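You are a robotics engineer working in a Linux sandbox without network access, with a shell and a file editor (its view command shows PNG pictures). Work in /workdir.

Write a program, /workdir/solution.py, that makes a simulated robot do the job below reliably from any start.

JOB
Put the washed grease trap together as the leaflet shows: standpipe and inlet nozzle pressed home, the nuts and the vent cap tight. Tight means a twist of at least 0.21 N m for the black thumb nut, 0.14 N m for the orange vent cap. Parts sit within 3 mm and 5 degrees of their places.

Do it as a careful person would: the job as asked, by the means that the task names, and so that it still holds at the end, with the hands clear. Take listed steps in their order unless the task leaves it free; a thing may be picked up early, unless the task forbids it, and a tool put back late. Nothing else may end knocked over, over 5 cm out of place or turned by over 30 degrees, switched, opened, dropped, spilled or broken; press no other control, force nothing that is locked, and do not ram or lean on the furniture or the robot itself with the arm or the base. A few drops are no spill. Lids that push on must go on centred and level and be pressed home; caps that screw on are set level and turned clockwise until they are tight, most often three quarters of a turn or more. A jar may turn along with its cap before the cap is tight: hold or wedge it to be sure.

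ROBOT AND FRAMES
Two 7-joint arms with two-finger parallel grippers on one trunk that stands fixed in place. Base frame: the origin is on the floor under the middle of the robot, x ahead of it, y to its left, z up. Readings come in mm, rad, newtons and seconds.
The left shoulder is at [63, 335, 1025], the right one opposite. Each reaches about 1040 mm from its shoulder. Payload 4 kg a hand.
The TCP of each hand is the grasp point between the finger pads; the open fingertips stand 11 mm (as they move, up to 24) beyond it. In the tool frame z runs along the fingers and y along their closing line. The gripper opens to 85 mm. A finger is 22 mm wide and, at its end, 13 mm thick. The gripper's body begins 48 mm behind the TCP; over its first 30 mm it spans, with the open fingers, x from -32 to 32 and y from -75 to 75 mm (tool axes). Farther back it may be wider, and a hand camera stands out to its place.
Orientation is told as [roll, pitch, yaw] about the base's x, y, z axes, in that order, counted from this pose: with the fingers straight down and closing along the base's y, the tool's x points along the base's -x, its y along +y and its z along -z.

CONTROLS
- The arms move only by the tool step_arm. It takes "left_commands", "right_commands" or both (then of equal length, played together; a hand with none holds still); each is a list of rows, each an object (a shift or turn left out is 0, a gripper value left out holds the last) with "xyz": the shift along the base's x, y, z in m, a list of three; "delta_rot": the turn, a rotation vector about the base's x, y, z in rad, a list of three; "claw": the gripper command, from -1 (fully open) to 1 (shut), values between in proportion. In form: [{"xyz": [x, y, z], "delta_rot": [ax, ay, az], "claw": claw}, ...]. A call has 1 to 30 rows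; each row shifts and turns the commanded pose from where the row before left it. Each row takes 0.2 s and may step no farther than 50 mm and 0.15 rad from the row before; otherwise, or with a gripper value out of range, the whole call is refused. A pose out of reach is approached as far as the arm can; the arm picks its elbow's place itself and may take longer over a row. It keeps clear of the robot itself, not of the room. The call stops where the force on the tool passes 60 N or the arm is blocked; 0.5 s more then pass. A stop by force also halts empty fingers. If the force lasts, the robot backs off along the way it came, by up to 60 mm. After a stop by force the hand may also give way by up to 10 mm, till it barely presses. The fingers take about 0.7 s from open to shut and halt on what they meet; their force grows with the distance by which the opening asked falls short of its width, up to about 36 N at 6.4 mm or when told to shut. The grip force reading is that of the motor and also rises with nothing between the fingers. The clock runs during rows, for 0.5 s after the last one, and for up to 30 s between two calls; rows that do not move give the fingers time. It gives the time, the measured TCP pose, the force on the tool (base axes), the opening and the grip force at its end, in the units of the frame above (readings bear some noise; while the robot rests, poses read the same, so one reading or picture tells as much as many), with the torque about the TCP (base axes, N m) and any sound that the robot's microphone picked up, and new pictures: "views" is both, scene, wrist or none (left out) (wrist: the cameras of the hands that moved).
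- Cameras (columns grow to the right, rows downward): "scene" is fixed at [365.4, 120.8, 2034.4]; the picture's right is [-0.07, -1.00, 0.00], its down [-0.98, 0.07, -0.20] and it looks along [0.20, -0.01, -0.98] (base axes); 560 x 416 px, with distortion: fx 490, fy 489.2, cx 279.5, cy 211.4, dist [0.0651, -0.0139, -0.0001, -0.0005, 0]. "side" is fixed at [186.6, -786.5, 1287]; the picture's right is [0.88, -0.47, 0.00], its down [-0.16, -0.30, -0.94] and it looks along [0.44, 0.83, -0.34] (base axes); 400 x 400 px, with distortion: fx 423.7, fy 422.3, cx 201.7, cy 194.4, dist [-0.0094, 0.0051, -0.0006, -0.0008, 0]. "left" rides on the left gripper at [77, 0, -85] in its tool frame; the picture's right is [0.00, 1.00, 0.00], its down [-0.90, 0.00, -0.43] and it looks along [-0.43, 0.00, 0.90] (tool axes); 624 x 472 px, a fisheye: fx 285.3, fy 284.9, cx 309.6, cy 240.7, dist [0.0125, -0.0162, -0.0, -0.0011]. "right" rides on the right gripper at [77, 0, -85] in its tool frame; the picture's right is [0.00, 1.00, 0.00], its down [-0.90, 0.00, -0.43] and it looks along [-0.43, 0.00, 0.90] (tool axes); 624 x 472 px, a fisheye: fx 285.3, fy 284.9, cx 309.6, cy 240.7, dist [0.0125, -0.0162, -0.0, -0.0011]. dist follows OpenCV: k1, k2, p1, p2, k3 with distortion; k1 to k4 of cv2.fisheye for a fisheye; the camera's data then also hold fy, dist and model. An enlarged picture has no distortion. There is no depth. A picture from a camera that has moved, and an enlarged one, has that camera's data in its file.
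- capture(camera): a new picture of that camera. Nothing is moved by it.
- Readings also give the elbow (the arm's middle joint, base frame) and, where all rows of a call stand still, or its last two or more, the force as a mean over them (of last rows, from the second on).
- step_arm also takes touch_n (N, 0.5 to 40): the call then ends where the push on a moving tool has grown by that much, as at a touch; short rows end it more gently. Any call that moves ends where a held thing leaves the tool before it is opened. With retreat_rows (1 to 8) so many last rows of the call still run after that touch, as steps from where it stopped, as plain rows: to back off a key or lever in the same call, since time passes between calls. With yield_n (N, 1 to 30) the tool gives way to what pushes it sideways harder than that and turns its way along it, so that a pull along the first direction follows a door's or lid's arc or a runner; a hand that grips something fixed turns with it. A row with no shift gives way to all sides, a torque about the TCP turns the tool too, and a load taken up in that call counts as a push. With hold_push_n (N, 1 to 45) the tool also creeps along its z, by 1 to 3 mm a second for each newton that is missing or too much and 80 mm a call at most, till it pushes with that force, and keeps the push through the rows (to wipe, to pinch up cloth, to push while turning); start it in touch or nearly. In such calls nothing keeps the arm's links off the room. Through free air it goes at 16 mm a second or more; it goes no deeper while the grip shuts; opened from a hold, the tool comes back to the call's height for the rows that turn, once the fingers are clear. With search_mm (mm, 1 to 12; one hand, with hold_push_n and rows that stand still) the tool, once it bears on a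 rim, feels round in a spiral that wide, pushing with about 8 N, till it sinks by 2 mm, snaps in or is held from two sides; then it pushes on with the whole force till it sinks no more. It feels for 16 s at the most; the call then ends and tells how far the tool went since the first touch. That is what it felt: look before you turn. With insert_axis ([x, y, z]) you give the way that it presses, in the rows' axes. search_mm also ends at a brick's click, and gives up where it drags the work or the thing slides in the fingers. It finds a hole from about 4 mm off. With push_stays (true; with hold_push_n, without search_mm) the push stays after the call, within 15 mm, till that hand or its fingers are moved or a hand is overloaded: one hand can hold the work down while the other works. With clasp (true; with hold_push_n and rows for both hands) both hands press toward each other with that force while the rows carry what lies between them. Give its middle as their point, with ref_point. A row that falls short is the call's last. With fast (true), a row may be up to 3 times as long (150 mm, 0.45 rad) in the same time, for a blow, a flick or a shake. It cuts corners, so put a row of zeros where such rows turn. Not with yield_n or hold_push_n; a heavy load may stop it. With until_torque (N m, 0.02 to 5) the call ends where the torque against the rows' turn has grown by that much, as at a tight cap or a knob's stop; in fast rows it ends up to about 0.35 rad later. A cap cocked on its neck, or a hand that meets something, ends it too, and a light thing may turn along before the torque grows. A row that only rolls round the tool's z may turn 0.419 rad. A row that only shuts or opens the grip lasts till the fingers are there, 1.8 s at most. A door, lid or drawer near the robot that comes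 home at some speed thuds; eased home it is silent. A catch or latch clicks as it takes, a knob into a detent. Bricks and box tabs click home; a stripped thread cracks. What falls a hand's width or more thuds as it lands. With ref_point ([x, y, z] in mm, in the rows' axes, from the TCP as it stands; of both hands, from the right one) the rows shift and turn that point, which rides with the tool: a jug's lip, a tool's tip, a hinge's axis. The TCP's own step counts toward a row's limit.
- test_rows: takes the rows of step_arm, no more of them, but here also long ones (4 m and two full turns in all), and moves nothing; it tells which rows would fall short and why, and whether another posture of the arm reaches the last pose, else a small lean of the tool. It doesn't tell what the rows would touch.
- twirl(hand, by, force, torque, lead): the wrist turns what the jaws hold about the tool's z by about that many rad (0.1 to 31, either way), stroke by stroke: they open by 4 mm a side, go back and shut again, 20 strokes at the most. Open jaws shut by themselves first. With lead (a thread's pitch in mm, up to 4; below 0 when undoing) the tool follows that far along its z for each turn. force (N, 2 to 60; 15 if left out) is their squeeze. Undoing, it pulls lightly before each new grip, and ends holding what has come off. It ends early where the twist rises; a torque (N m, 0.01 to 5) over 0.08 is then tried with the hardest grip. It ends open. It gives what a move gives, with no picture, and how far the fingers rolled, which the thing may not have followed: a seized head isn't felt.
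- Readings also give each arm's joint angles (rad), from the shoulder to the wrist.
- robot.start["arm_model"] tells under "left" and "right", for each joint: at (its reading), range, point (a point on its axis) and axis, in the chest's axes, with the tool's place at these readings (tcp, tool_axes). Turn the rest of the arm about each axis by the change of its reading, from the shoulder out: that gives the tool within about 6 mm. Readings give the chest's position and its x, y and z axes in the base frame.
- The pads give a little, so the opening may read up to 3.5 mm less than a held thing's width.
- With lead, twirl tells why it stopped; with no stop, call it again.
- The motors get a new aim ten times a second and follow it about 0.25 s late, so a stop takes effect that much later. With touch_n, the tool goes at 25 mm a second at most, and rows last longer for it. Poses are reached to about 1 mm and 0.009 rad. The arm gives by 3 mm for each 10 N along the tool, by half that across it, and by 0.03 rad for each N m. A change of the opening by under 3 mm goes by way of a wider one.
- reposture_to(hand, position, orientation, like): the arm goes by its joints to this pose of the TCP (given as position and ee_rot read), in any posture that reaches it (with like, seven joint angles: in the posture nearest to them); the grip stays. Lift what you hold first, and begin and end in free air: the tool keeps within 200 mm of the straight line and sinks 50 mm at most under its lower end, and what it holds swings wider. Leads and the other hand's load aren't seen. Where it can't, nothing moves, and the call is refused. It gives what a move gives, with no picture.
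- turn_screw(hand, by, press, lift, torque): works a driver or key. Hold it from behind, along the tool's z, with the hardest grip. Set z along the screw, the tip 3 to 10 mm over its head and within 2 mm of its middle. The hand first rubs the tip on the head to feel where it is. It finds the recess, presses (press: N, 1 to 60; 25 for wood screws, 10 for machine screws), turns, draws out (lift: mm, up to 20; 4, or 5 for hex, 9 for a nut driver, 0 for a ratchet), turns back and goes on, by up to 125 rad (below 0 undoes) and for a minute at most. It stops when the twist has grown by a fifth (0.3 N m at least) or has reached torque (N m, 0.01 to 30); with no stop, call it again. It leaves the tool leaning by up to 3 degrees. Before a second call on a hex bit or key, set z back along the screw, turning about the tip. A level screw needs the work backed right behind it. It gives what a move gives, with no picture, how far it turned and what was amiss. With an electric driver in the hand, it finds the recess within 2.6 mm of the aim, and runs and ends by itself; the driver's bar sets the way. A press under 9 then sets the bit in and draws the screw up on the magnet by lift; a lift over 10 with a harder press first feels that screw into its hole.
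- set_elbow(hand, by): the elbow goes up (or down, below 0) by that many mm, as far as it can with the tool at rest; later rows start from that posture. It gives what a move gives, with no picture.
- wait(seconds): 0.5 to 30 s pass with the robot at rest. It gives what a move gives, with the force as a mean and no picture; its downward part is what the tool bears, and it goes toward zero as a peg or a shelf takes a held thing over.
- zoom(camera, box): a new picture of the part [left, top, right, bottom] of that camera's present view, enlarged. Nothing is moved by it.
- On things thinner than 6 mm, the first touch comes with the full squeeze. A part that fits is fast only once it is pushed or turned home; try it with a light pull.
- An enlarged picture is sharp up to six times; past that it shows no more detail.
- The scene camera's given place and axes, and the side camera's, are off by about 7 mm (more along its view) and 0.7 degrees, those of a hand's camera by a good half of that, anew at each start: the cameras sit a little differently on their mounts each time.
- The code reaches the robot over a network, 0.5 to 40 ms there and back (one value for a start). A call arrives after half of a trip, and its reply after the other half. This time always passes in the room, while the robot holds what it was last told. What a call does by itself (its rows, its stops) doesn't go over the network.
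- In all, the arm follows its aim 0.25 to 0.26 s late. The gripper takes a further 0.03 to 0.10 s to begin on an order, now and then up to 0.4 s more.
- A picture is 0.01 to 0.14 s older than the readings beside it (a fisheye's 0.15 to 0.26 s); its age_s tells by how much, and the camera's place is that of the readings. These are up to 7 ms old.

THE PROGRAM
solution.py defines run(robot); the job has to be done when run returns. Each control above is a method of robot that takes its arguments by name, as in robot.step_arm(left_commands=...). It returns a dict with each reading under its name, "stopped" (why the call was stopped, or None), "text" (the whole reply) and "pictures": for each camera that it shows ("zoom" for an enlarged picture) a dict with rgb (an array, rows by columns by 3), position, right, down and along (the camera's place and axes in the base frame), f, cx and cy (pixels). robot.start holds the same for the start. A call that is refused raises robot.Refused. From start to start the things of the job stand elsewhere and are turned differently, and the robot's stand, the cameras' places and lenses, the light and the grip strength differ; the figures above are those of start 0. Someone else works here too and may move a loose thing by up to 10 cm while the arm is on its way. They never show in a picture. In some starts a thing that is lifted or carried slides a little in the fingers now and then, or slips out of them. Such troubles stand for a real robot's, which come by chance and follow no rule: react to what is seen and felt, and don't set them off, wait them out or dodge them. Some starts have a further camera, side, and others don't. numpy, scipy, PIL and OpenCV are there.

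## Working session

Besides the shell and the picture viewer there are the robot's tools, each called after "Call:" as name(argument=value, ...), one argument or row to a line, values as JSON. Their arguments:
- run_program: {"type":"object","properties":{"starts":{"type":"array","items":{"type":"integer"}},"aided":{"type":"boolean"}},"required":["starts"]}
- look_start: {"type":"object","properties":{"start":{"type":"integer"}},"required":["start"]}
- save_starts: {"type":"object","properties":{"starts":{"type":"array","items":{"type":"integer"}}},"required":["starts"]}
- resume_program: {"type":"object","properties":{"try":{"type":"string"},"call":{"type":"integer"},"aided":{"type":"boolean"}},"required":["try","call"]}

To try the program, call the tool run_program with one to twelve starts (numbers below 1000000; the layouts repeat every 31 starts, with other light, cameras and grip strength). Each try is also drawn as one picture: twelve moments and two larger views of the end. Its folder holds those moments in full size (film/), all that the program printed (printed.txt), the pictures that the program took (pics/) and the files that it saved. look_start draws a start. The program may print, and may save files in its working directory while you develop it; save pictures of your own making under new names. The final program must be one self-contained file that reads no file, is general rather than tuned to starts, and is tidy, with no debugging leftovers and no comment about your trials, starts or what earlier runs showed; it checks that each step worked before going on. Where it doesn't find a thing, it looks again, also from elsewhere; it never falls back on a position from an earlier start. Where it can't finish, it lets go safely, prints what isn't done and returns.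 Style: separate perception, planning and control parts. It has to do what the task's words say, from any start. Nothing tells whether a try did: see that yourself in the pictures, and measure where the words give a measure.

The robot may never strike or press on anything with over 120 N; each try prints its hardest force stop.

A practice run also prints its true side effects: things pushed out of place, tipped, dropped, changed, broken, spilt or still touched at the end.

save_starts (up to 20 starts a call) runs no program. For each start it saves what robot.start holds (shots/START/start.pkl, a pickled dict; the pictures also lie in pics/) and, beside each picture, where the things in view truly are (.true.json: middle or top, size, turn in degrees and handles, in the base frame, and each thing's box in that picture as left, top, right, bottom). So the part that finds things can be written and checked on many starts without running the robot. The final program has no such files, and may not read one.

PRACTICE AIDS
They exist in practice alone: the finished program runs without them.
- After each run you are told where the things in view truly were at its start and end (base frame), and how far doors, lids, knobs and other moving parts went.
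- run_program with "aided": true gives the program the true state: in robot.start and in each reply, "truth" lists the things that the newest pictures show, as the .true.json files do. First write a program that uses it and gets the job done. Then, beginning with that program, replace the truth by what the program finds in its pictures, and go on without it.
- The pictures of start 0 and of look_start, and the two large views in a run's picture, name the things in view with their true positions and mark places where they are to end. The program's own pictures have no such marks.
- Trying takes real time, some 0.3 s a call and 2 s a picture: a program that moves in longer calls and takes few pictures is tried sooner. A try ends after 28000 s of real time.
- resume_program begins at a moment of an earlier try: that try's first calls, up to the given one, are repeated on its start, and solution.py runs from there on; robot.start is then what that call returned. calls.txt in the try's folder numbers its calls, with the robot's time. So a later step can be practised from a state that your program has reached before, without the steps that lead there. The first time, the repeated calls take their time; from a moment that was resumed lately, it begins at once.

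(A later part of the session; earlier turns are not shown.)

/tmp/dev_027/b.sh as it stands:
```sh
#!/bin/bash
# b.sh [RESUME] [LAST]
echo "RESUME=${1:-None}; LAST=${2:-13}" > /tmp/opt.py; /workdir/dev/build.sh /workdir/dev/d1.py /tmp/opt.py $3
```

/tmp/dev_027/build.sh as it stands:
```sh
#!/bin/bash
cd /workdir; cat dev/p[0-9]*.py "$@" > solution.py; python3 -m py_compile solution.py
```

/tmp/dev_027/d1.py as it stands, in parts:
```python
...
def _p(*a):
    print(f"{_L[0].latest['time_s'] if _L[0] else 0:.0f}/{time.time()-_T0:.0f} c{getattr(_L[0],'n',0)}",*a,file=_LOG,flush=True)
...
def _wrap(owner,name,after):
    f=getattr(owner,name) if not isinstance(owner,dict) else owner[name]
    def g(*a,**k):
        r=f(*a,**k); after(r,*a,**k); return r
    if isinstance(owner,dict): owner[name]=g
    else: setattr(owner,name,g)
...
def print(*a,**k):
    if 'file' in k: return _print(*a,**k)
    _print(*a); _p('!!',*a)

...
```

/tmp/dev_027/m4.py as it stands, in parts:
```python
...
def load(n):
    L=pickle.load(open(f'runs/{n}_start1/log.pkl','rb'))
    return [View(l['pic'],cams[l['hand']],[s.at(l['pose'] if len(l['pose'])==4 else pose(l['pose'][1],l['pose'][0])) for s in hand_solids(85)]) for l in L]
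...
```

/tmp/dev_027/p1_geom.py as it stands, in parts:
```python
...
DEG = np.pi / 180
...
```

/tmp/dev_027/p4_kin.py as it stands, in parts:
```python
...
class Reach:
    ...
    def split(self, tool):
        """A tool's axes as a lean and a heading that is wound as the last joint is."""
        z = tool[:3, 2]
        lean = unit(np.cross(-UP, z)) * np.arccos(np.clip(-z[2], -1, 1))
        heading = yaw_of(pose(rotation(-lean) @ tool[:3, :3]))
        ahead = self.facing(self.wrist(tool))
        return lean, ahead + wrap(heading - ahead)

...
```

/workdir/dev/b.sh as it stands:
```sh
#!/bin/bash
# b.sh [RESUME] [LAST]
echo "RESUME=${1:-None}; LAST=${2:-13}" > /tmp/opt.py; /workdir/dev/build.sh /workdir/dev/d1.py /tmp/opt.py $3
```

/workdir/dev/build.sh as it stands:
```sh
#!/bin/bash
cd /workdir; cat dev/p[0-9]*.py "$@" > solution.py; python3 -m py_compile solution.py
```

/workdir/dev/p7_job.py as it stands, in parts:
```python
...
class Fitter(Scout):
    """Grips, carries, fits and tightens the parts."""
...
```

Call:
run_program(
  starts=[20,21,22,23,24,25],
  aided=false,
)

```text
start 20: the program ran to its end; ended at 1667 s after 975 calls; force stops 0; side effects: none; picture: runs/029_start20/film.png
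truly, at the start (base frame, mm): steel grease trap tank middle [592.0, 35.0, 912.0], turned -92.0 degrees; green baffle middle [582.0, -193.0, 901.0], turned -90.0 degrees; yellow baffle middle [582.0, -283.0, 901.0], turned -90.0 degrees; green baffle middle [582.0, -238.0, 901.0], turned -90.0 degrees; red siphon bell middle [616.0, -332.0, 870.0], turned 133.0 degrees; steel strainer basket middle [732.0, -250.0, 875.0], turned 0.0 degrees; grey trap lid middle [710.0, 365.0, 859.0], turned -90.0 degrees; white standpipe middle [849.0, -290.0, 884.0], turned -114.0 degrees; black thumb nut middle [558.0, 275.0, 852.0], turned 114.0 degrees; black thumb nut middle [472.0, 398.0, 848.0], turned 5.0 degrees; black thumb nut middle [542.0, 365.0, 852.0], turned -90.0 degrees; black thumb nut middle [570.0, 452.0, 852.0], turned -67.0 degrees; blue inlet nozzle middle [525.0, -413.0, 871.0], turned 151.0 degrees; orange vent cap middle [508.0, 494.0, 853.0], turned 53.0 degrees; blue draining tray middle [652.0, 365.0, 846.0], turned -90.0 degrees
truly, at the end (base frame, mm): steel grease trap tank middle [592.0, 35.0, 912.0], turned -92.0 degrees; green baffle middle [593.0, 69.0, 904.0], turned -92.0 degrees; yellow baffle middle [592.0, 31.0, 904.0], turned -92.0 degrees; green baffle middle [591.0, -8.0, 904.0], turned -92.0 degrees; steel strainer basket middle [595.0, 118.0, 926.0], turned -92.0 degrees; grey trap lid middle [592.0, 35.0, 980.0], turned -91.0 degrees; white standpipe middle [589.0, -53.0, 891.0], turned -22.0 degrees; black thumb nut middle [512.0, 142.0, 978.0], turned 56.0 degrees; black thumb nut middle [505.0, -67.0, 978.0], turned -66.0 degrees; black thumb nut middle [673.0, -73.0, 978.0], turned 150.0 degrees; black thumb nut middle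 [680.0, 137.0, 978.0], turned -136.0 degrees; blue inlet nozzle middle [594.0, 118.0, 996.0], turned -150.0 degrees; orange vent cap middle [590.0, -53.0, 982.0], turned 7.0 degrees

start 21: the program ran to its end; ended at 1834 s after 1084 calls; force stops 0; side effects: none; picture: runs/029_start21/film.png
truly, at the start (base frame, mm): steel grease trap tank middle [661.0, 75.0, 912.0], turned -87.0 degrees; green baffle middle [632.0, -143.0, 901.0], turned -90.0 degrees; yellow baffle middle [632.0, -233.0, 901.0], turned -90.0 degrees; green baffle middle [632.0, -188.0, 901.0], turned -90.0 degrees; red siphon bell middle [742.0, -417.0, 866.0], turned -76.0 degrees; steel strainer basket middle [782.0, -200.0, 875.0], turned 0.0 degrees; grey trap lid middle [760.0, 415.0, 859.0], turned -90.0 degrees; white standpipe middle [778.0, -322.0, 888.0], turned 95.0 degrees; black thumb nut middle [563.0, 286.0, 852.0], turned 108.0 degrees; black thumb nut middle [592.0, 355.0, 852.0], turned -90.0 degrees; black thumb nut middle [592.0, 415.0, 852.0], turned -90.0 degrees; black thumb nut middle [641.0, 628.0, 848.0], turned 30.0 degrees; blue inlet nozzle middle [532.0, -336.0, 867.0], turned -80.0 degrees; orange vent cap middle [634.0, 536.0, 853.0], turned 107.0 degrees
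truly, at the end (base frame, mm): steel grease trap tank middle [660.0, 75.0, 912.0], turned -87.0 degrees; green baffle middle [658.0, 108.0, 904.0], turned -87.0 degrees; yellow baffle middle [659.0, 72.0, 904.0], turned -87.0 degrees; green baffle middle [663.0, 33.0, 904.0], turned -87.0 degrees; red siphon bell middle [665.0, -13.0, 916.0], turned 16.0 degrees; steel strainer basket middle [655.0, 160.0, 926.0], turned -87.0 degrees; grey trap lid middle [661.0, 75.0, 980.0], turned -87.0 degrees; white standpipe middle [665.0, -13.0, 891.0], turned -172.0 degrees; black thumb nut middle [570.0, 175.0, 978.0], turned 76.0 degrees; black thumb nut middle [749.0, -25.0, 978.0], turned -157.0 degrees; black thumb nut middle [738.0, 185.0, 978.0], turned -165.0 degrees; black thumb nut middle [582.0, -34.0, 978.0], turned -81.0 degrees; blue inlet nozzle middle [656.0, 158.0, 996.0], turned -32.0 degrees; orange vent cap middle [666.0, -13.0, 982.0], turned 6.0 degrees

start 22: the program ran to its end; ended at 1841 s after 1044 calls; force stops 0; side effects: none; picture: runs/029_start22/film.png
truly, at the start (base frame, mm): steel grease trap tank middle [649.0, -27.0, 912.0], turned 88.0 degrees; green baffle middle [582.0, -243.0, 901.0], turned -90.0 degrees; yellow baffle middle [582.0, -333.0, 901.0], turned -90.0 degrees; green baffle middle [582.0, -288.0, 901.0], turned -90.0 degrees; red siphon bell middle [542.0, -412.0, 870.0], turned -64.0 degrees; steel strainer basket middle [732.0, -300.0, 875.0], turned 0.0 degrees; grey trap lid middle [710.0, 315.0, 859.0], turned -90.0 degrees; white standpipe middle [741.0, -411.0, 888.0], turned -116.0 degrees; black thumb nut middle [502.0, 82.0, 848.0], turned 69.0 degrees; black thumb nut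 middle [540.0, 318.0, 852.0], turned 154.0 degrees; black thumb nut middle [543.0, 184.0, 852.0], turned -56.0 degrees; black thumb nut middle [605.0, 537.0, 848.0], turned -155.0 degrees; blue inlet nozzle middle [570.0, -546.0, 867.0], turned -44.0 degrees; orange vent cap middle [523.0, 387.0, 853.0], turned -156.0 degrees; grey draining tray middle [642.0, -345.0, 857.0], turned -90.0 degrees
truly, at the end (base frame, mm): steel grease trap tank middle [648.0, -27.0, 912.0], turned 88.0 degrees; green baffle middle [647.0, -60.0, 904.0], turned -91.0 degrees; yellow baffle middle [649.0, -22.0, 904.0], turned -91.0 degrees; green baffle middle [650.0, 16.0, 904.0], turned -92.0 degrees; red siphon bell middle [651.0, 61.0, 916.0], turned 24.0 degrees; steel strainer basket middle [646.0, -110.0, 926.0], turned -91.0 degrees; grey trap lid middle [648.0, -27.0, 980.0], turned 89.0 degrees; white standpipe middle [651.0, 61.0, 891.0], turned -12.0 degrees; black thumb nut middle [729.0, -134.0, 978.0], turned 36.0 degrees; black thumb nut middle [561.0, -129.0, 978.0], turned 66.0 degrees; black thumb nut middle [567.0, 81.0, 978.0], turned 144.0 degrees; black thumb nut middle [735.0, 76.0, 978.0], turned 160.0 degrees; blue inlet nozzle middle [645.0, -110.0, 996.0], turned 29.0 degrees; orange vent cap middle [650.0, 61.0, 982.0], turned 173.0 degrees
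the thumb nut was not gripped as it should be; looking again

start 23: the program ran to its end; ended at 1832 s after 1059 calls; force stops 0; side effects: none; picture: runs/029_start23/film.png
truly, at the start (base frame, mm): steel grease trap tank middle [598.0, -29.0, 912.0], turned -90.0 degrees; green baffle middle [582.0, -243.0, 901.0], turned -90.0 degrees; yellow baffle middle [582.0, -333.0, 901.0], turned -90.0 degrees; green baffle middle [582.0, -288.0, 901.0], turned -90.0 degrees; red siphon bell middle [683.0, -430.0, 870.0], turned -112.0 degrees; steel strainer basket middle [732.0, -300.0, 875.0], turned 0.0 degrees; grey trap lid middle [710.0, 315.0, 859.0], turned -90.0 degrees; white standpipe middle [763.0, -414.0, 888.0], turned -165.0 degrees; black thumb nut middle [542.0, 195.0, 852.0], turned -90.0 degrees; black thumb nut middle [536.0, 265.0, 852.0], turned -29.0 degrees; black thumb nut middle [576.0, 319.0, 852.0], turned -156.0 degrees; black thumb nut middle [545.0, 558.0, 848.0], turned 96.0 degrees; blue inlet nozzle middle [709.0, -529.0, 867.0], turned -89.0 degrees; orange vent cap middle [572.0, 422.0, 853.0], turned -123.0 degrees
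truly, at the end (base frame, mm): steel grease trap tank middle [597.0, -29.0, 912.0], turned -90.0 degrees; green baffle middle [598.0, 5.0, 904.0], turned -90.0 degrees; yellow baffle middle [598.0, -32.0, 904.0], turned -90.0 degrees; green baffle middle [597.0, -71.0, 904.0], turned -90.0 degrees; steel strainer basket middle [598.0, 55.0, 926.0], turned -90.0 degrees; grey trap lid middle [598.0, -30.0, 980.0], turned -90.0 degrees; white standpipe middle [597.0, -117.0, 891.0], turned -75.0 degrees; black thumb nut middle [514.0, 76.0, 978.0], turned -157.0 degrees; black thumb nut middle [681.0, -135.0, 978.0], turned -91.0 degrees; black thumb nut middle [682.0, 75.0, 978.0], turned 132.0 degrees; black thumb nut middle [513.0, -134.0, 978.0], turned -46.0 degrees; blue inlet nozzle middle [598.0, 53.0, 996.0], turned -44.0 degrees; orange vent cap middle [598.0, -118.0, 982.0], turned -168.0 degrees
the thumb nut is not between the fingers; looking again

start 24: the program ran to its end; ended at 1819 s after 1048 calls; force stops 0; side effects: none; picture: runs/029_start24/film.png
truly, at the start (base frame, mm): steel grease trap tank middle [685.0, -65.0, 912.0], turned -87.0 degrees; green baffle middle [632.0, -293.0, 901.0], turned -90.0 degrees; yellow baffle middle [632.0, -383.0, 901.0], turned -90.0 degrees; green baffle middle [632.0, -338.0, 901.0], turned -90.0 degrees; red siphon bell middle [700.0, -565.0, 866.0], turned 121.0 degrees; steel strainer basket middle [782.0, -350.0, 875.0], turned 0.0 degrees; grey trap lid middle [760.0, 265.0, 859.0], turned -90.0 degrees; white standpipe middle [807.0, -479.0, 888.0], turned 82.0 degrees; black thumb nut middle [558.0, 224.0, 852.0], turned 44.0 degrees; black thumb nut middle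 [627.0, 235.0, 852.0], turned -77.0 degrees; black thumb nut middle [599.0, 508.0, 848.0], turned 72.0 degrees; black thumb nut middle [632.0, 298.0, 852.0], turned -143.0 degrees; blue inlet nozzle middle [600.0, -508.0, 871.0], turned 60.0 degrees; orange vent cap middle [619.0, 370.0, 853.0], turned -173.0 degrees
truly, at the end (base frame, mm): steel grease trap tank middle [685.0, -65.0, 912.0], turned -87.0 degrees; green baffle middle [683.0, -31.0, 904.0], turned -87.0 degrees; yellow baffle middle [685.0, -69.0, 904.0], turned -87.0 degrees; green baffle middle [687.0, -107.0, 904.0], turned -87.0 degrees; grey trap lid middle [685.0, -64.0, 980.0], turned -87.0 degrees; white standpipe middle [689.0, -153.0, 891.0], turned -164.0 degrees; black thumb nut middle [596.0, 36.0, 978.0], turned -19.0 degrees; black thumb nut middle [774.0, -166.0, 978.0], turned -139.0 degrees; black thumb nut middle [606.0, -174.0, 978.0], turned -55.0 degrees; black thumb nut middle [763.0, 44.0, 978.0], turned 121.0 degrees; blue inlet nozzle middle [680.0, 19.0, 996.0], turned 123.0 degrees; orange vent cap middle [689.0, -152.0, 982.0], turned 82.0 degrees

start 25: the program ran to its end; ended at 623 s after 354 calls; force stops 0; side effects: none; picture: runs/029_start25/film.png
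truly, at the start (base frame, mm): steel grease trap tank middle [678.0, 65.0, 912.0], turned -90.0 degrees; green baffle middle [632.0, -143.0, 901.0], turned -90.0 degrees; yellow baffle middle [632.0, -233.0, 901.0], turned -90.0 degrees; green baffle middle [632.0, -188.0, 901.0], turned -90.0 degrees; red siphon bell middle [726.0, -462.0, 866.0], turned 8.0 degrees; steel strainer basket middle [782.0, -200.0, 875.0], turned 0.0 degrees; grey trap lid middle [760.0, 415.0, 859.0], turned -90.0 degrees; white standpipe middle [800.0, -327.0, 888.0], turned -163.0 degrees; black thumb nut middle [592.0, 295.0, 852.0], turned -90.0 degrees; black thumb nut middle [546.0, 624.0, 848.0], turned 95.0 degrees; black thumb nut middle [561.0, 423.0, 852.0], turned 153.0 degrees; black thumb nut middle [606.0, 647.0, 848.0], turned 56.0 degrees; blue inlet nozzle middle [531.0, -311.0, 867.0], turned 161.0 degrees; orange vent cap middle [607.0, 476.0, 853.0], turned 175.0 degrees
truly, at the end (base frame, mm): steel grease trap tank middle [678.0, 65.0, 912.0], turned -90.0 degrees; green baffle middle [677.0, 99.0, 904.0], turned -90.0 degrees; yellow baffle middle [636.0, -250.0, 912.0], turned -17.0 degrees; green baffle middle [622.0, -161.0, 920.0], turned -95.0 degrees; red siphon bell middle [726.0, -462.0, 866.0], turned 8.0 degrees; steel strainer basket middle [730.0, -176.0, 892.0], turned -9.0 degrees; grey trap lid middle [760.0, 415.0, 859.0], turned -90.0 degrees; white standpipe middle [845.0, -285.0, 856.0], turned 68.0 degrees; black thumb nut middle [592.0, 295.0, 852.0], turned -90.0 degrees; black thumb nut middle [546.0, 624.0, 848.0], turned 95.0 degrees; black thumb nut middle [561.0, 423.0, 852.0], turned 153.0 degrees; black thumb nut middle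 [606.0, 647.0, 848.0], turned 56.0 degrees; blue inlet nozzle middle [529.0, -309.0, 868.0], turned 159.0 degrees; orange vent cap middle [607.0, 476.0, 853.0], turned 175.0 degrees
the yellow baffle is not where it was; looking again
Stopped: no yellow baffle was found. Not done: yellow baffle, green baffle, standpipe, siphon bell, strainer basket, lid, thumb nut, thumb nut, thumb nut, thumb nut, vent cap, inlet nozzle.
```

View /workdir/runs/029_start25/film.png

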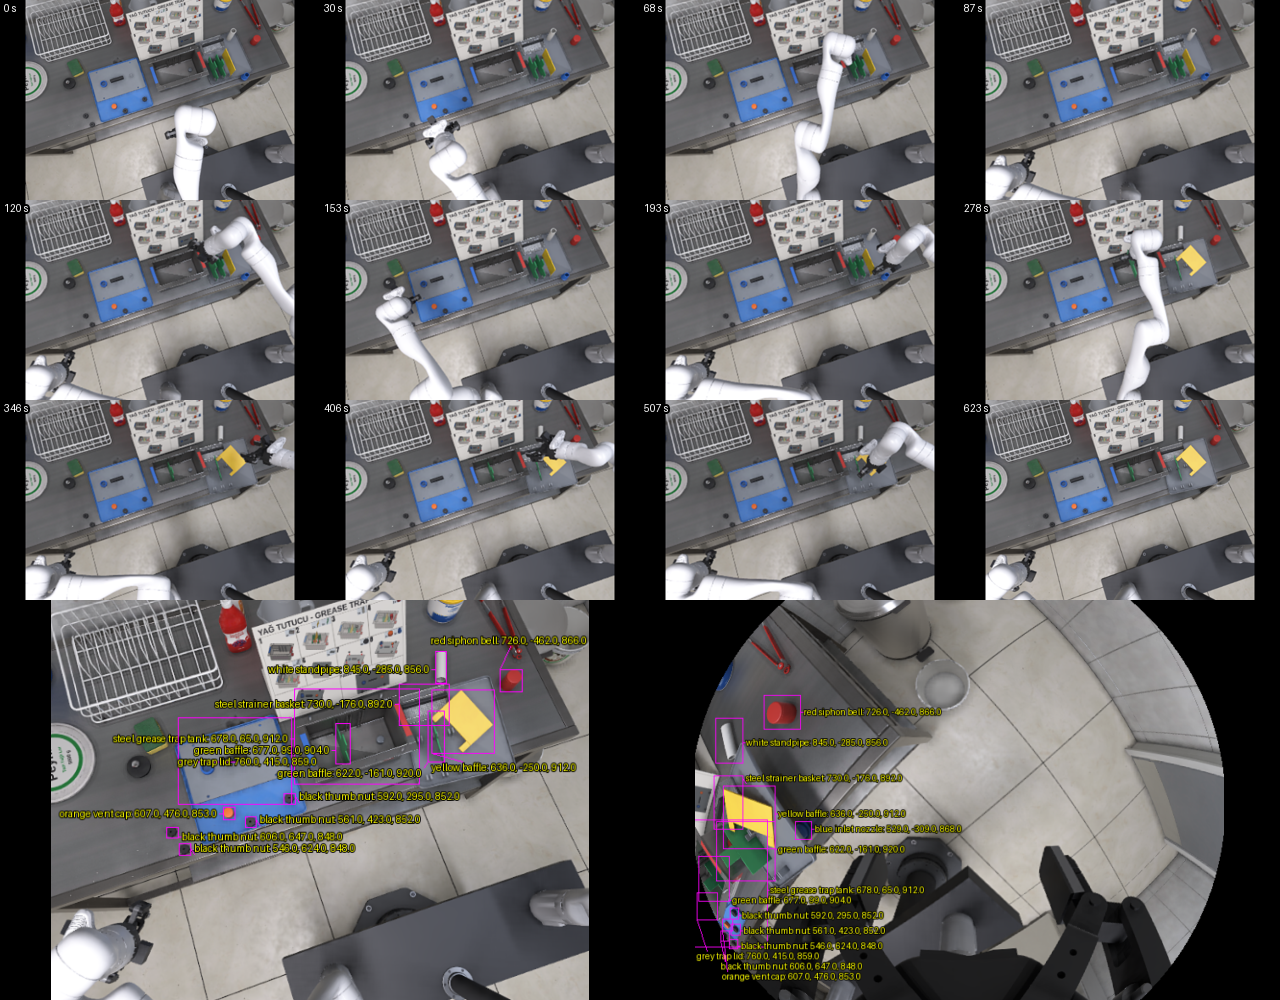

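```bash
cd /workdir; ls runs/029_start25 runs/029_start25/film; ls runs/029_start25/pics | wc -l; sed -n 100,200p runs/029_start25/calls.txt | cut -c1-220
```

```text
runs/029_start25:
calls.txt
film
film.png
pics
printed.txt
solution.py

runs/029_start25/film:
00_0s.png
01_30s.png
02_68s.png
03_87s.png
04_120s.png
05_153s.png
06_193s.png
07_278s.png
08_346s.png
09_406s.png
10_507s.png
11_623s.png
206
100 189.2 s step_arm
101 193.0 s step_arm
102 194.0 s wait
103 194.0 s capture
104 196.2 s step_arm
105 197.2 s wait
106 197.3 s capture
107 200.3 s step_arm
108 201.3 s wait
109 201.3 s capture
110 202.1 s step_arm
111 205.9 s step_arm
112 206.9 s wait
113 206.9 s capture
114 209.1 s step_arm
115 210.2 s wait
116 210.2 s capture
117 213.2 s step_arm
118 214.2 s wait
119 214.2 s capture
120 248.0 s step_arm
121 249.3 s step_arm
122 255.9 s step_arm
123 256.8 s step_arm
124 257.9 s wait
125 257.9 s zoom
126 262.9 s step_arm
127 263.9 s wait
128 263.9 s zoom
129 265.3 s step_arm
130 267.6 s step_arm
131 268.7 s wait
132 268.7 s zoom
133 269.7 s step_arm
134 270.5 s step_arm
135 271.4 s step_arm
136 272.7 s step_arm
137 276.5 s step_arm
138 277.5 s wait
139 277.5 s zoom
140 278.3 s step_arm
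141 284.6 s step_arm
142 285.7 s wait
143 285.7 s zoom
144 287.3 s wait
145 287.4 s capture
146 288.4 s wait
147 288.5 s zoom
148 289.6 s step_arm
149 290.7 s wait
150 290.7 s zoom
151 291.8 s wait
152 291.8 s zoom
153 292.7 s step_arm
154 293.5 s step_arm
155 294.2 s step_arm
156 295.0 s step_arm
157 295.7 s step_arm
158 296.8 s step_arm
159 297.5 s step_arm
160 298.2 s step_arm
161 299.0 s step_arm
162 301.3 s step_arm
163 308.0 s step_arm
164 311.2 s step_arm
165 313.0 s step_arm
166 314.3 s step_arm
167 315.3 s wait
168 315.4 s zoom
169 316.6 s step_arm
170 317.6 s wait
171 317.6 s zoom
172 318.7 s wait
173 318.7 s zoom
174 324.4 s step_arm
175 325.7 s step_arm
176 327.9 s step_arm
177 328.9 s wait
178 329.0 s zoom
179 333.8 s step_arm
180 334.8 s wait
181 334.8 s zoom
182 336.4 s step_arm
183 338.8 s step_arm
184 339.8 s wait
185 339.9 s capture
186 342.0 s step_arm
187 343.1 s wait
188 343.1 s capture
189 346.1 s step_arm
190 347.1 s wait
191 347.1 s capture
192 350.9 s step_arm
193 351.9 s wait
194 352.0 s capture
195 363.4 s step_arm
196 364.8 s step_arm
197 368.1 s step_arm
198 369.2 s wait
199 369.2 s capture
200 371.4 s step_arm
```

```bash
cd /workdir; ls runs/029_start25/pics | grep png | sed -n 30,60p | tr '\n' ' '; cat runs/029_start25/printed.txt | head; python3 - <<'E'
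import cv2,glob,numpy as np
fs=[f for f in sorted(glob.glob('/workdir/runs/029_start25/pics/*.png'))]
import json
for f in fs:
    j=json.load(open(f[:-4]+'.json'))
    if 250<j.get('time_s',0)<290: print(f,j.get('time_s'))
print(json.load(open(fs[40][:-4]+'.json')).keys())
E
```

```text
104_left.png 107_left.png 112_left.png 115_left.png 119_left.png 125_right.png 128_right.png 131_right.png 136_right.png 139_right.png 142_right.png 149_zoom.png 153_zoom.png 157_zoom.png 165_zoom.png 169_zoom.png 171_left.png 173_zoom.png 176_zoom.png 178_zoom.png 196_zoom.png 199_zoom.png 201_zoom.png 207_zoom.png 210_zoom.png 214_right.png 217_right.png 221_right.png 224_right.png 230_left.png 233_left.png the yellow baffle is not where it was; looking again
Stopped: no yellow baffle was found. Not done: yellow baffle, green baffle, standpipe, siphon bell, strainer basket, lid, thumb nut, thumb nut, thumb nut, thumb nut, vent cap, inlet nozzle.
dict_keys(['position', 'right', 'down', 'along', 'f', 'cx', 'cy', 'age_s'])
```

View /workdir/runs/029_start25/film/07_278s.png

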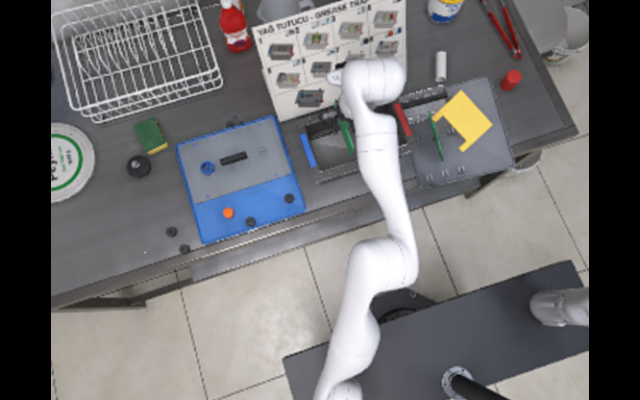

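```bash
cd /workdir; cat > dev/x9.py <<'E'

# ---- per-call log while a baffle is gripped and lifted
_ON=[False]
def _pc(r,self,control,**k):
    if not _ON[0] or control!='step_arm': return
    h='left' if 'left_commands' in k else 'right'
    rows=k[h+'_commands']; tot=np.sum([x.get('xyz',[0,0,0]) for x in rows],0)*1000; rot=np.sum([x.get('delta_rot',[0,0,0]) for x in rows],0)/DEG
    _p('   >',h,len(rows),'rows',tot.round(1),rot.round(1),'pos',r[h+'_position'],'rot',np.round(np.array(r[h+'_ee_rot'])/DEG,1),'F',r[h+'_ft_force'],'T',r[h+'_torque'],'q',r[h+'_joint angles'],r['text'].split('\n')[0][:150])
_wrap(Link,'call',_pc)
_pk=Fitter.pick
def _pk2(self,*a):
    _ON[0]=True; return _pk(self,*a)
Fitter.pick=_pk2
_rt=route
def route(*a):
    w=_rt(*a)
    if _ON[0]: _p('   route',[np.round(t[:3,3]).tolist() for t in w[:9]])
    return w
E
dev/b.sh None 1 dev/x9.py
```

```text
(no output)
```

Call:
run_program(
  starts=[25],
  aided=true,
)

```text
start 25: the program ran to its end; ended at 313 s after 167 calls; force stops 0; side effects: none; picture: runs/030_start25/film.png
truly, at the start (base frame, mm): steel grease trap tank middle [678.0, 65.0, 912.0], turned -90.0 degrees; green baffle middle [632.0, -143.0, 901.0], turned -90.0 degrees; yellow baffle middle [632.0, -233.0, 901.0], turned -90.0 degrees; green baffle middle [632.0, -188.0, 901.0], turned -90.0 degrees; red siphon bell middle [726.0, -462.0, 866.0], turned 8.0 degrees; steel strainer basket middle [782.0, -200.0, 875.0], turned 0.0 degrees; grey trap lid middle [760.0, 415.0, 859.0], turned -90.0 degrees; white standpipe middle [800.0, -327.0, 888.0], turned -163.0 degrees; black thumb nut middle [592.0, 295.0, 852.0], turned -90.0 degrees; black thumb nut middle [546.0, 624.0, 848.0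], turned 95.0 degrees; black thumb nut middle [561.0, 423.0, 852.0], turned 153.0 degrees; black thumb nut middle [606.0, 647.0, 848.0], turned 56.0 degrees; blue inlet nozzle middle [531.0, -311.0, 867.0], turned 161.0 degrees; orange vent cap middle [607.0, 476.0, 853.0], turned 175.0 degrees
truly, at the end (base frame, mm): steel grease trap tank middle [678.0, 65.0, 912.0], turned -90.0 degrees; green baffle middle [678.0, 99.0, 904.0], turned -90.0 degrees; yellow baffle middle [632.0, -233.0, 901.0], turned -90.0 degrees; green baffle middle [632.0, -188.0, 901.0], turned -90.0 degrees; red siphon bell middle [726.0, -462.0, 866.0], turned 8.0 degrees; steel strainer basket middle [782.0, -200.0, 875.0], turned 0.0 degrees; grey trap lid middle [760.0, 415.0, 859.0], turned -90.0 degrees; white standpipe middle [800.0, -327.0, 888.0], turned -163.0 degrees; black thumb nut middle [592.0, 295.0, 852.0], turned -90.0 degrees; black thumb nut middle [546.0, 624.0, 848.0], turned 95.0 degrees; black thumb nut middle [561.0, 423.0, 852.0], turned 153.0 degrees; black thumb nut middle [606.0, 647.0, 848.0], turned 56.0 degrees; blue inlet nozzle middle [531.0, -311.0, 867.0], turned 161.0 degrees; orange vent cap middle [607.0, 476.0, 853.0], turned 175.0 degrees; grease trap leaflet middle [933.0, 40.0, 973.0], turned -90.0 degrees; grey draining tray middle [692.0, -245.0, 857.0], turned -90.0 degrees
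```

```bash
cd /workdir; sed -n '/STEP 0/,$p' runs/030_start25/log.txt | cut -c1-330 | head -40; diff <(cut -d' ' -f1-4 runs/029_start25/calls.txt | sed -n 115,145p) <(sed -n 115,145p runs/030_start25/calls.txt)
```

```text
214/442 c119 ===== STEP 0 green baffle at call 119
214/443 c119 PLAN green baffle (632.6,-143.9,840.4) y90.0 t2.5 -> (678.3,99.4,847.0) y-90.0 t0.0 left head 0 lean 25 cant 0 shy 0.0 end -0 m25
214/443 c119 PLAN green baffle (632.6,-143.9,840.4) y90.0 t2.5 -> (678.3,99.4,847.0) y-90.0 t0.0 left head 0 lean 25 cant 0 shy 0.0 end -0 m25
249/475 c121    > left 1 rows [0 0 0] [0. 0. 0.] pos [338.1, 678.2, 1171.9] rot [   0.2   10.1 -128.6] F [0.3, 0.3, 0.9] T [-0.02, -0.04, -0.01] q [-0.393, 0.206, 0.677, 1.276, -0.157, 1.529, 0.145] time_s: 248.7
249/475 c121    route [[337.0, 678.0, 1170.0], [347.0, 653.0, 1165.0], [357.0, 628.0, 1161.0], [367.0, 602.0, 1156.0], [377.0, 577.0, 1151.0], [387.0, 552.0, 1147.0], [397.0, 526.0, 1142.0], [407.0, 501.0, 1137.0], [417.0, 476.0, 1133.0]]
255/483 c122    > left 30 rows [ 287.5 -734.7 -135. ] [ -45.1  -45.4 -124.2] pos [627.3, -53.9, 1033.6] rot [ 0.1 49.9 95.3] F [0.0, 0.4, 1.6] T [0.01, 0.03, 0.01] q [0.157, 0.717, -0.204, 1.227, -0.812, 1.0, 1.576] time_s: 255.3
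256/484 c123    > left 2 rows [ 0. -0.  0.] [-0. -0. -0.] pos [627.6, -52.7, 1033.4] rot [ 0.2 49.9 95.3] F [0.5, -0.6, -0.5] T [-0.01, 0.05, 0.02] q [0.154, 0.717, -0.206, 1.227, -0.813, 1.002, 1.576] time_s: 256.2
257/487 c125    route [[625.0, -56.0, 1035.0], [625.0, -61.0, 1035.0], [625.0, -65.0, 1034.0], [625.0, -69.0, 1034.0], [625.0, -73.0, 1034.0], [626.0, -77.0, 1033.0], [626.0, -81.0, 1033.0], [626.0, -86.0, 1033.0], [626.0, -90.0, 1032.0]]
263/494 c126    > left 24 rows [  2.8 -87.6  -6.8] [27.9 15.4 81.9] pos [628.5, -142.9, 1027.5] rot [1.0e-01 2.5e+01 1.8e+02] F [0.7, -0.8, 0.0] T [0.02, 0.0, -0.01] q [0.998, 0.932, 0.665, 0.613, -0.265, 1.342, -0.648] time_s: 262.7
264/498 c128  fit1 reach_round green baffle (632.1,-145.4,843.0) y90.0 t2.2 s0.89 n286 d[-0.5 -1.5  2.6] | err [ 0.1 -0.2 -0.5] y-0.0 t2
264/498 c128    route [[628.0, -145.0, 1011.0], [627.0, -145.0, 993.0]]
265/500 c129    > left 3 rows [ -0.5  -1.5 -35.5] [-0.   0.  -0.1] pos [627.8, -144.4, 992.5] rot [1.0e-01 2.5e+01 1.8e+02] F [0.4, 0.3, 0.9] T [0.0, 0.0, -0.01] q [1.026, 0.939, 0.658, 0.723, -0.26, 1.236, -0.649] time_s: 265.2
268/502 c130    > left 9 rows [  0.   0. -34.] [0. 0. 0.] pos [627.6, -144.6, 957.4] rot [1.00e-01 2.49e+01 1.80e+02] F [0.4, -0.3, 0.9] T [-0.02, 0.0, 0.0] q [1.044, 0.955, 0.649, 0.813, -0.26, 1.138, -0.653] time_s: 267.5
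269/506 c132  fit2 reach_round green baffle (631.9,-145.3,843.4) y90.0 t2.2 s0.92 n398 d[-0.2  0.1  0.4] | err [-0.1 -0.1 -0.2] y0.0 t2
269/506 c132  fit3 reach_round green baffle (631.5,-145.2,844.2) y90.0 t2.2 s0.98 n246 d[-0.4  0.1  0.8] | err [-0.5 -0.   0.6] y0.0 t2
270/507 c133    > left 1 rows [-0.2  0.1  0.4] [-0.  0.  0.] pos [627.5, -144.3, 958.1] rot [1.0e-01 2.5e+01 1.8e+02] F [-0.8, -0.4, -0.2] T [0.0, -0.02, 0.0] q [1.044, 0.955, 0.649, 0.813, -0.26, 1.138, -0.653] time_s: 269.6
270/508 c134    > left 1 rows [-0.2 -0.6  0.6] [ 0.1 -0.   0. ] pos [627.6, -144.4, 958.9] rot [1.0e-01 2.5e+01 1.8e+02] F [-1.4, 0.0, 0.3] T [0.01, 0.02, -0.01] q [1.044, 0.953, 0.649, 0.812, -0.258, 1.141, -0.653] time_s: 270.3
271/509 c135    > left 1 rows [-0.3 -0.5  0.1] [ 0.1 -0.   0. ] pos [627.3, -145.3, 959.1] rot [1.0e-01 2.5e+01 1.8e+02] F [0.8, -1.2, -0.3] T [0.01, -0.04, 0.0] q [1.044, 0.955, 0.649, 0.806, -0.258, 1.145, -0.654] time_s: 271.1
272/511 c136    > left 1 rows [0 0 0] [0. 0. 0.] pos [627.3, -145.3, 959.2] rot [1.0e-01 2.5e+01 1.8e+02] F [0.0, 0.3, 0.2] T [-0.02, -0.01, 0.01] q [1.044, 0.955, 0.649, 0.806, -0.258, 1.145, -0.654] time_s: 272.2
272/511 c136   picked w 4.1 f 19.1
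273/514 c137    > left 3 rows [ 0.  0. 14.] [ 0. -0.  0.] pos [626.2, -145.0, 972.5] rot [1.00e-01 2.49e+01 1.80e+02] F [0.7, 0.1, 0.7] T [-0.02, 0.0, 0.0] q [1.038, 0.944, 0.649, 0.78, -0.255, 1.178, -0.654] time_s: 273.4
273/514 c137    route [[627.0, -145.0, 997.0], [627.0, -145.0, 1021.0], [627.0, -145.0, 1045.0], [627.0, -145.0, 1070.0], [619.0, -136.0, 1094.0], [611.0, -127.0, 1118.0], [629.0, -110.0, 1118.0], [639.0, -84.0, 1118.0], [645.0, -54.0, 1118.0]]
277/521 c138    > left 16 rows [ 46.6 244.7 144.7] [-0.1  0.  -0.1] pos [671.5, 100.2, 1118.1] rot [1.0e-01 2.5e+01 1.8e+02] F [0.2, 0.3, 0.0] T [0.02, 0.0, 0.0] q [0.754, 0.585, 0.656, 0.995, -0.251, 1.232, -0.225] time_s: 277.1
279/528 c141    > right 1 rows [0 0 0] [0. 0. 0.] pos [383.4, -630.8, 1169.6] rot [  0.  10. 138.] F [-0.3, -0.5, 0.1] T [-0.01, -0.02, 0.0] q [-1.342, 0.262, -0.82, 1.258, 0.223, 1.527, -0.168] time_s: 279.0
279/528 c141    route [[385.0, -630.0, 1170.0], [392.0, -614.0, 1169.0], [400.0, -599.0, 1168.0], [408.0, -583.0, 1168.0], [416.0, -567.0, 1167.0], [424.0, -551.0, 1166.0], [432.0, -535.0, 1165.0], [440.0, -519.0, 1165.0], [448.0, -503.0, 1164.0]]
285/540 c142    > right 29 rows [206.4 412.4 -20.9] [ 38.7 -55.  101.6] pos [590.4, -217.5, 1149.9] rot [ 1.000e-01  5.800e+01 -1.068e+02] F [-0.3, 0.3, 0.6] T [0.0, -0.01, 0.01] q [-0.977, 0.874, -1.48, 1.417, 0.005, 1.0, 1.115] time_s: 285.3
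286/545 c144  fit4 look_at_load green baffle (675.9,100.1,1003.4) y90.1 t0.2 s0.93 n304 d[-0.2 -0.1  1.2] | err [0.  0.2 0.9] y0.1 t0
289/555 c148  fit5 track_base tank (678.5,65.4,840.0) y-90.0 t0.0 s0.97 n267 d[ 0.2 -0.   0. ] | err [0.5 0.4 0. ] y-0.0 t0
289/555 c148    route [[674.0, 99.0, 1103.0], [674.0, 100.0, 1089.0]]
290/560 c149    > left 3 rows [  0.1   0.1 -29. ] [ 0.   0.1 -0.1] pos [672.4, 98.9, 1088.5] rot [1.00e-01 2.49e+01 1.80e+02] F [0.2, 0.0, -1.2] T [0.02, 0.01, -0.01] q [0.766, 0.59, 0.646, 1.082, -0.25, 1.141, -0.225] time_s: 290.2
292/569 c153  fit6 look_at_load green baffle (677.0,98.5,973.3) y90.0 t0.1 s0.95 n302 d[-0.1 -0.2  0.7] | err [ 0.  -0.4  0.8] y-0.0 t0
293/571 c154    > left 1 rows [-0.  -0.2 -2.2] [-0. -0.  0.] pos [673.9, 99.2, 1085.8] rot [1.00e-01 2.49e+01 1.80e+02] F [-0.1, 0.8, -0.3] T [0.0, 0.02, 0.01] q [0.764, 0.593, 0.644, 1.086, -0.251, 1.136, -0.223] time_s: 293.4
294/573 c155    > left 1 rows [-0.1  0.1  0.5] [-0.  0. -0.] pos [673.7, 99.3, 1086.3] rot [1.0e-01 2.5e+01 1.8e+02] F [-0.5, 0.5, -0.6] T [-0.02, 0.02, -0.02] q [0.764, 0.593, 0.644, 1.086, -0.251, 1.136, -0.223] time_s: 294.1
296/577 c156    > left 9 rows [  0.    0.  -20.8] [-0. -0.  0.] pos [673.1, 100.3, 1066.5] rot [1.00e-01 2.49e+01 1.80e+02] F [-0.4, 0.2, 0.0] T [-0.02, 0.01, -0.02] q [0.771, 0.595, 0.639, 1.145, -0.251, 1.077, -0.222] time_s: 296.5
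296/577 c156   lower gap -2.1 xy [-0.6  1. ] F [-0.4, 0.2, 0.0]
303/591 c157    > left 30 rows [  0.    0.  -74.8] [-0.  0.  0.] pos [672.7, 99.6, 991.4] rot [1.00e-01 2.49e+01 1.80e+02] F [0.4, 0.1, 0.3] T [0.01, -0.02, -0.02] q [0.791, 0.644, 0.632, 1.318, -0.295, 0.869, -0.194] time_s: 303.1
307/598 c158    # step_arm ['touch_n'] stopped in row 13 (left hand): touch
307/598 c158    > left 13 rows [  0.    0.  -32.4] [0. 0. 0.] pos [672.9, 99.4, 962.3] rot [1.0e-01 2.5e+01 1.8e+02] F [-0.1, -0.2, -1.0] T [-0.01, -0.01, -0.01] q [0.784, 0.67, 0.611, 1.37, -0.307, 0.792, -0.187] time_s: 306.6
307/598 c158   lower gap -0.3 xy [-0.5  0.1] F [-0.1, -0.2, -1.0]
308/600 c159    > left 1 rows [0 0 0] [0. 0. 0.] pos [672.4, 99.8, 962.1] rot [1.0e-01 2.5e+01 1.8e+02] F [-0.3, 0.4, 0.5] T [-0.02, 0.01, 0.03] q [0.784, 0.668, 0.611, 1.372, -0.307, 0.791, -0.187] time_s: 307.5
1,31c1,31
< 115 210.2 s wait
< 116 210.2 s capture
< 117 213.2 s step_arm
< 118 214.2 s wait
< 119 214.2 s capture
< 120 248.0 s step_arm
< 121 249.3 s step_arm
< 122 255.9 s step_arm
< 123 256.8 s step_arm
< 124 257.9 s wait
< 125 257.9 s zoom
< 126 262.9 s step_arm
< 127 263.9 s wait
< 128 263.9 s zoom
< 129 265.3 s step_arm
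< 130 267.6 s step_arm
< 131 268.7 s wait
< 132 268.7 s zoom
< 133 269.7 s step_arm
< 134 270.5 s step_arm
< 135 271.4 s step_arm
< 136 272.7 s step_arm
< 137 276.5 s step_arm
< 138 277.5 s wait
< 139 277.5 s zoom
< 140 278.3 s step_arm
< 141 284.6 s step_arm
< 142 285.7 s wait
< 143 285.7 s zoom
< 144 287.3 s wait
< 145 287.4 s capture
---
> 115 209.8 s wait
> 116 209.8 s capture
> 117 212.8 s step_arm
> 118 213.8 s wait
> 119 213.8 s capture
> 120 247.6 s step_arm
> 121 248.7 s step_arm
> 122 255.3 s step_arm
> 123 256.2 s step_arm
> 124 257.3 s wait
> 125 257.3 s zoom
> 126 262.7 s step_arm
> 127 263.7 s wait
> 128 263.8 s zoom
> 129 265.2 s step_arm
> 130 267.5 s step_arm
> 131 268.6 s wait
> 132 268.6 s zoom
> 133 269.6 s step_arm
> 134 270.3 s step_arm
> 135 271.1 s step_arm
> 136 272.2 s step_arm
> 137 273.4 s step_arm
> 138 277.1 s step_arm
> 139 278.2 s wait
> 140 278.2 s zoom
> 141 279.0 s step_arm
> 142 285.3 s step_arm
> 143 286.4 s wait
> 144 286.4 s zoom
> 145 287.7 s wait
```

```bash
cd /workdir; python3 - <<'E'
import cv2,numpy as np,json
ims=[]
for n in ('149_zoom','153_zoom','157_zoom','165_zoom','169_zoom','173_zoom'):
    im=cv2.imread(f'runs/029_start25/pics/{n}.png'); s=420/max(im.shape[:2]); im=cv2.resize(im,None,fx=s,fy=s); o=np.zeros((420,420,3),np.uint8); o[:im.shape[0],:im.shape[1]]=im
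    j=json.load(open(f'runs/029_start25/pics/{n}.json')); print(n,j['position'],j['along'])
    cv2.putText(o,n,(4,14),0,.5,(0,255,255),1); ims.append(o)
cv2.imwrite('v/f.png',np.vstack([np.hstack(ims[:3]),np.hstack(ims[3:])]))
E
```

```text
149_zoom [625.3, -37.9, 1149.8] [0.0366, -0.4136, -0.9097]
153_zoom [679.7, -125.1, 1134.6] [-0.1823, -0.1414, -0.973]
157_zoom [681.0, -128.0, 1060.6] [-0.1827, -0.1413, -0.9729]
165_zoom [729.6, 100.5, 1218.8] [-0.1831, 0.0018, -0.9831]
169_zoom [580.9, -246.1, 1259.1] [0.1547, 0.5151, -0.8431]
173_zoom [580.9, -246.1, 1259.1] [0.1546, 0.5152, -0.843]
```

View /workdir/v/f.png

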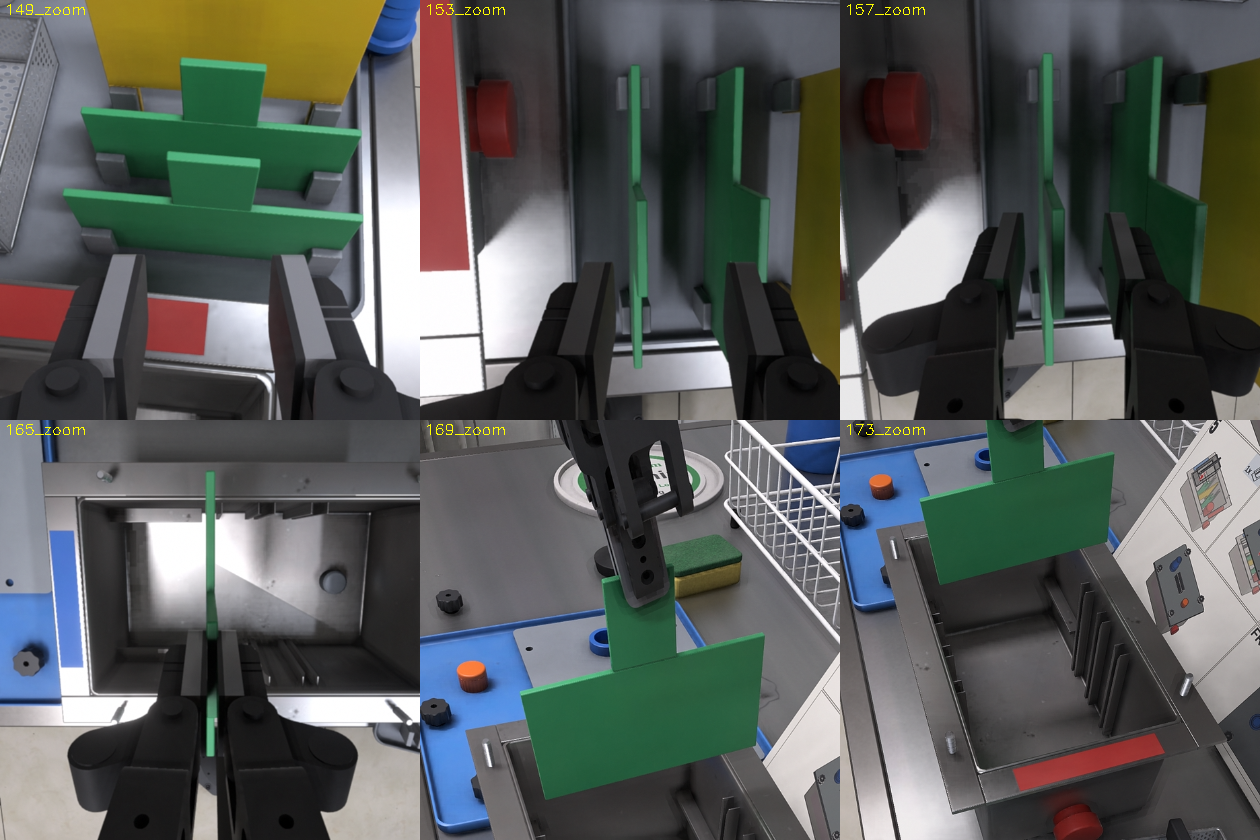

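```bash
cd /workdir; cat > solution.py <<'E'
import numpy as np, cv2
def show(tag,r):
    print(tag,r['left_position'],np.round(np.degrees(r['left_ee_rot']),1),'F',r['left_ft_force'],'T',r['left_torque'],r['left_gripper_width'],[l for l in r['text'].split('\n') if l.startswith(('heard','stopped'))])
def truth(r):
    print('     ',[(t['name'][:8],t['centre'],t['yaw'],t['tilt']) for t in r.get('truth',[]) if any(k in t['name'] for k in ('baffle','grey drain','basket'))])
def run(robot):
    show('start',robot.start)
    show('wait',robot.wait(seconds=0.5))
    truth(robot.capture(camera='left')); truth(robot.capture(camera='scene'))
    for k in range(5):
        r=robot.step_arm(left_commands=[{'xyz':[0,0,0.012 if k<2 else 0.024]}],views='both'); show(k,r); truth(r)
E
```

```text
(no output)
```

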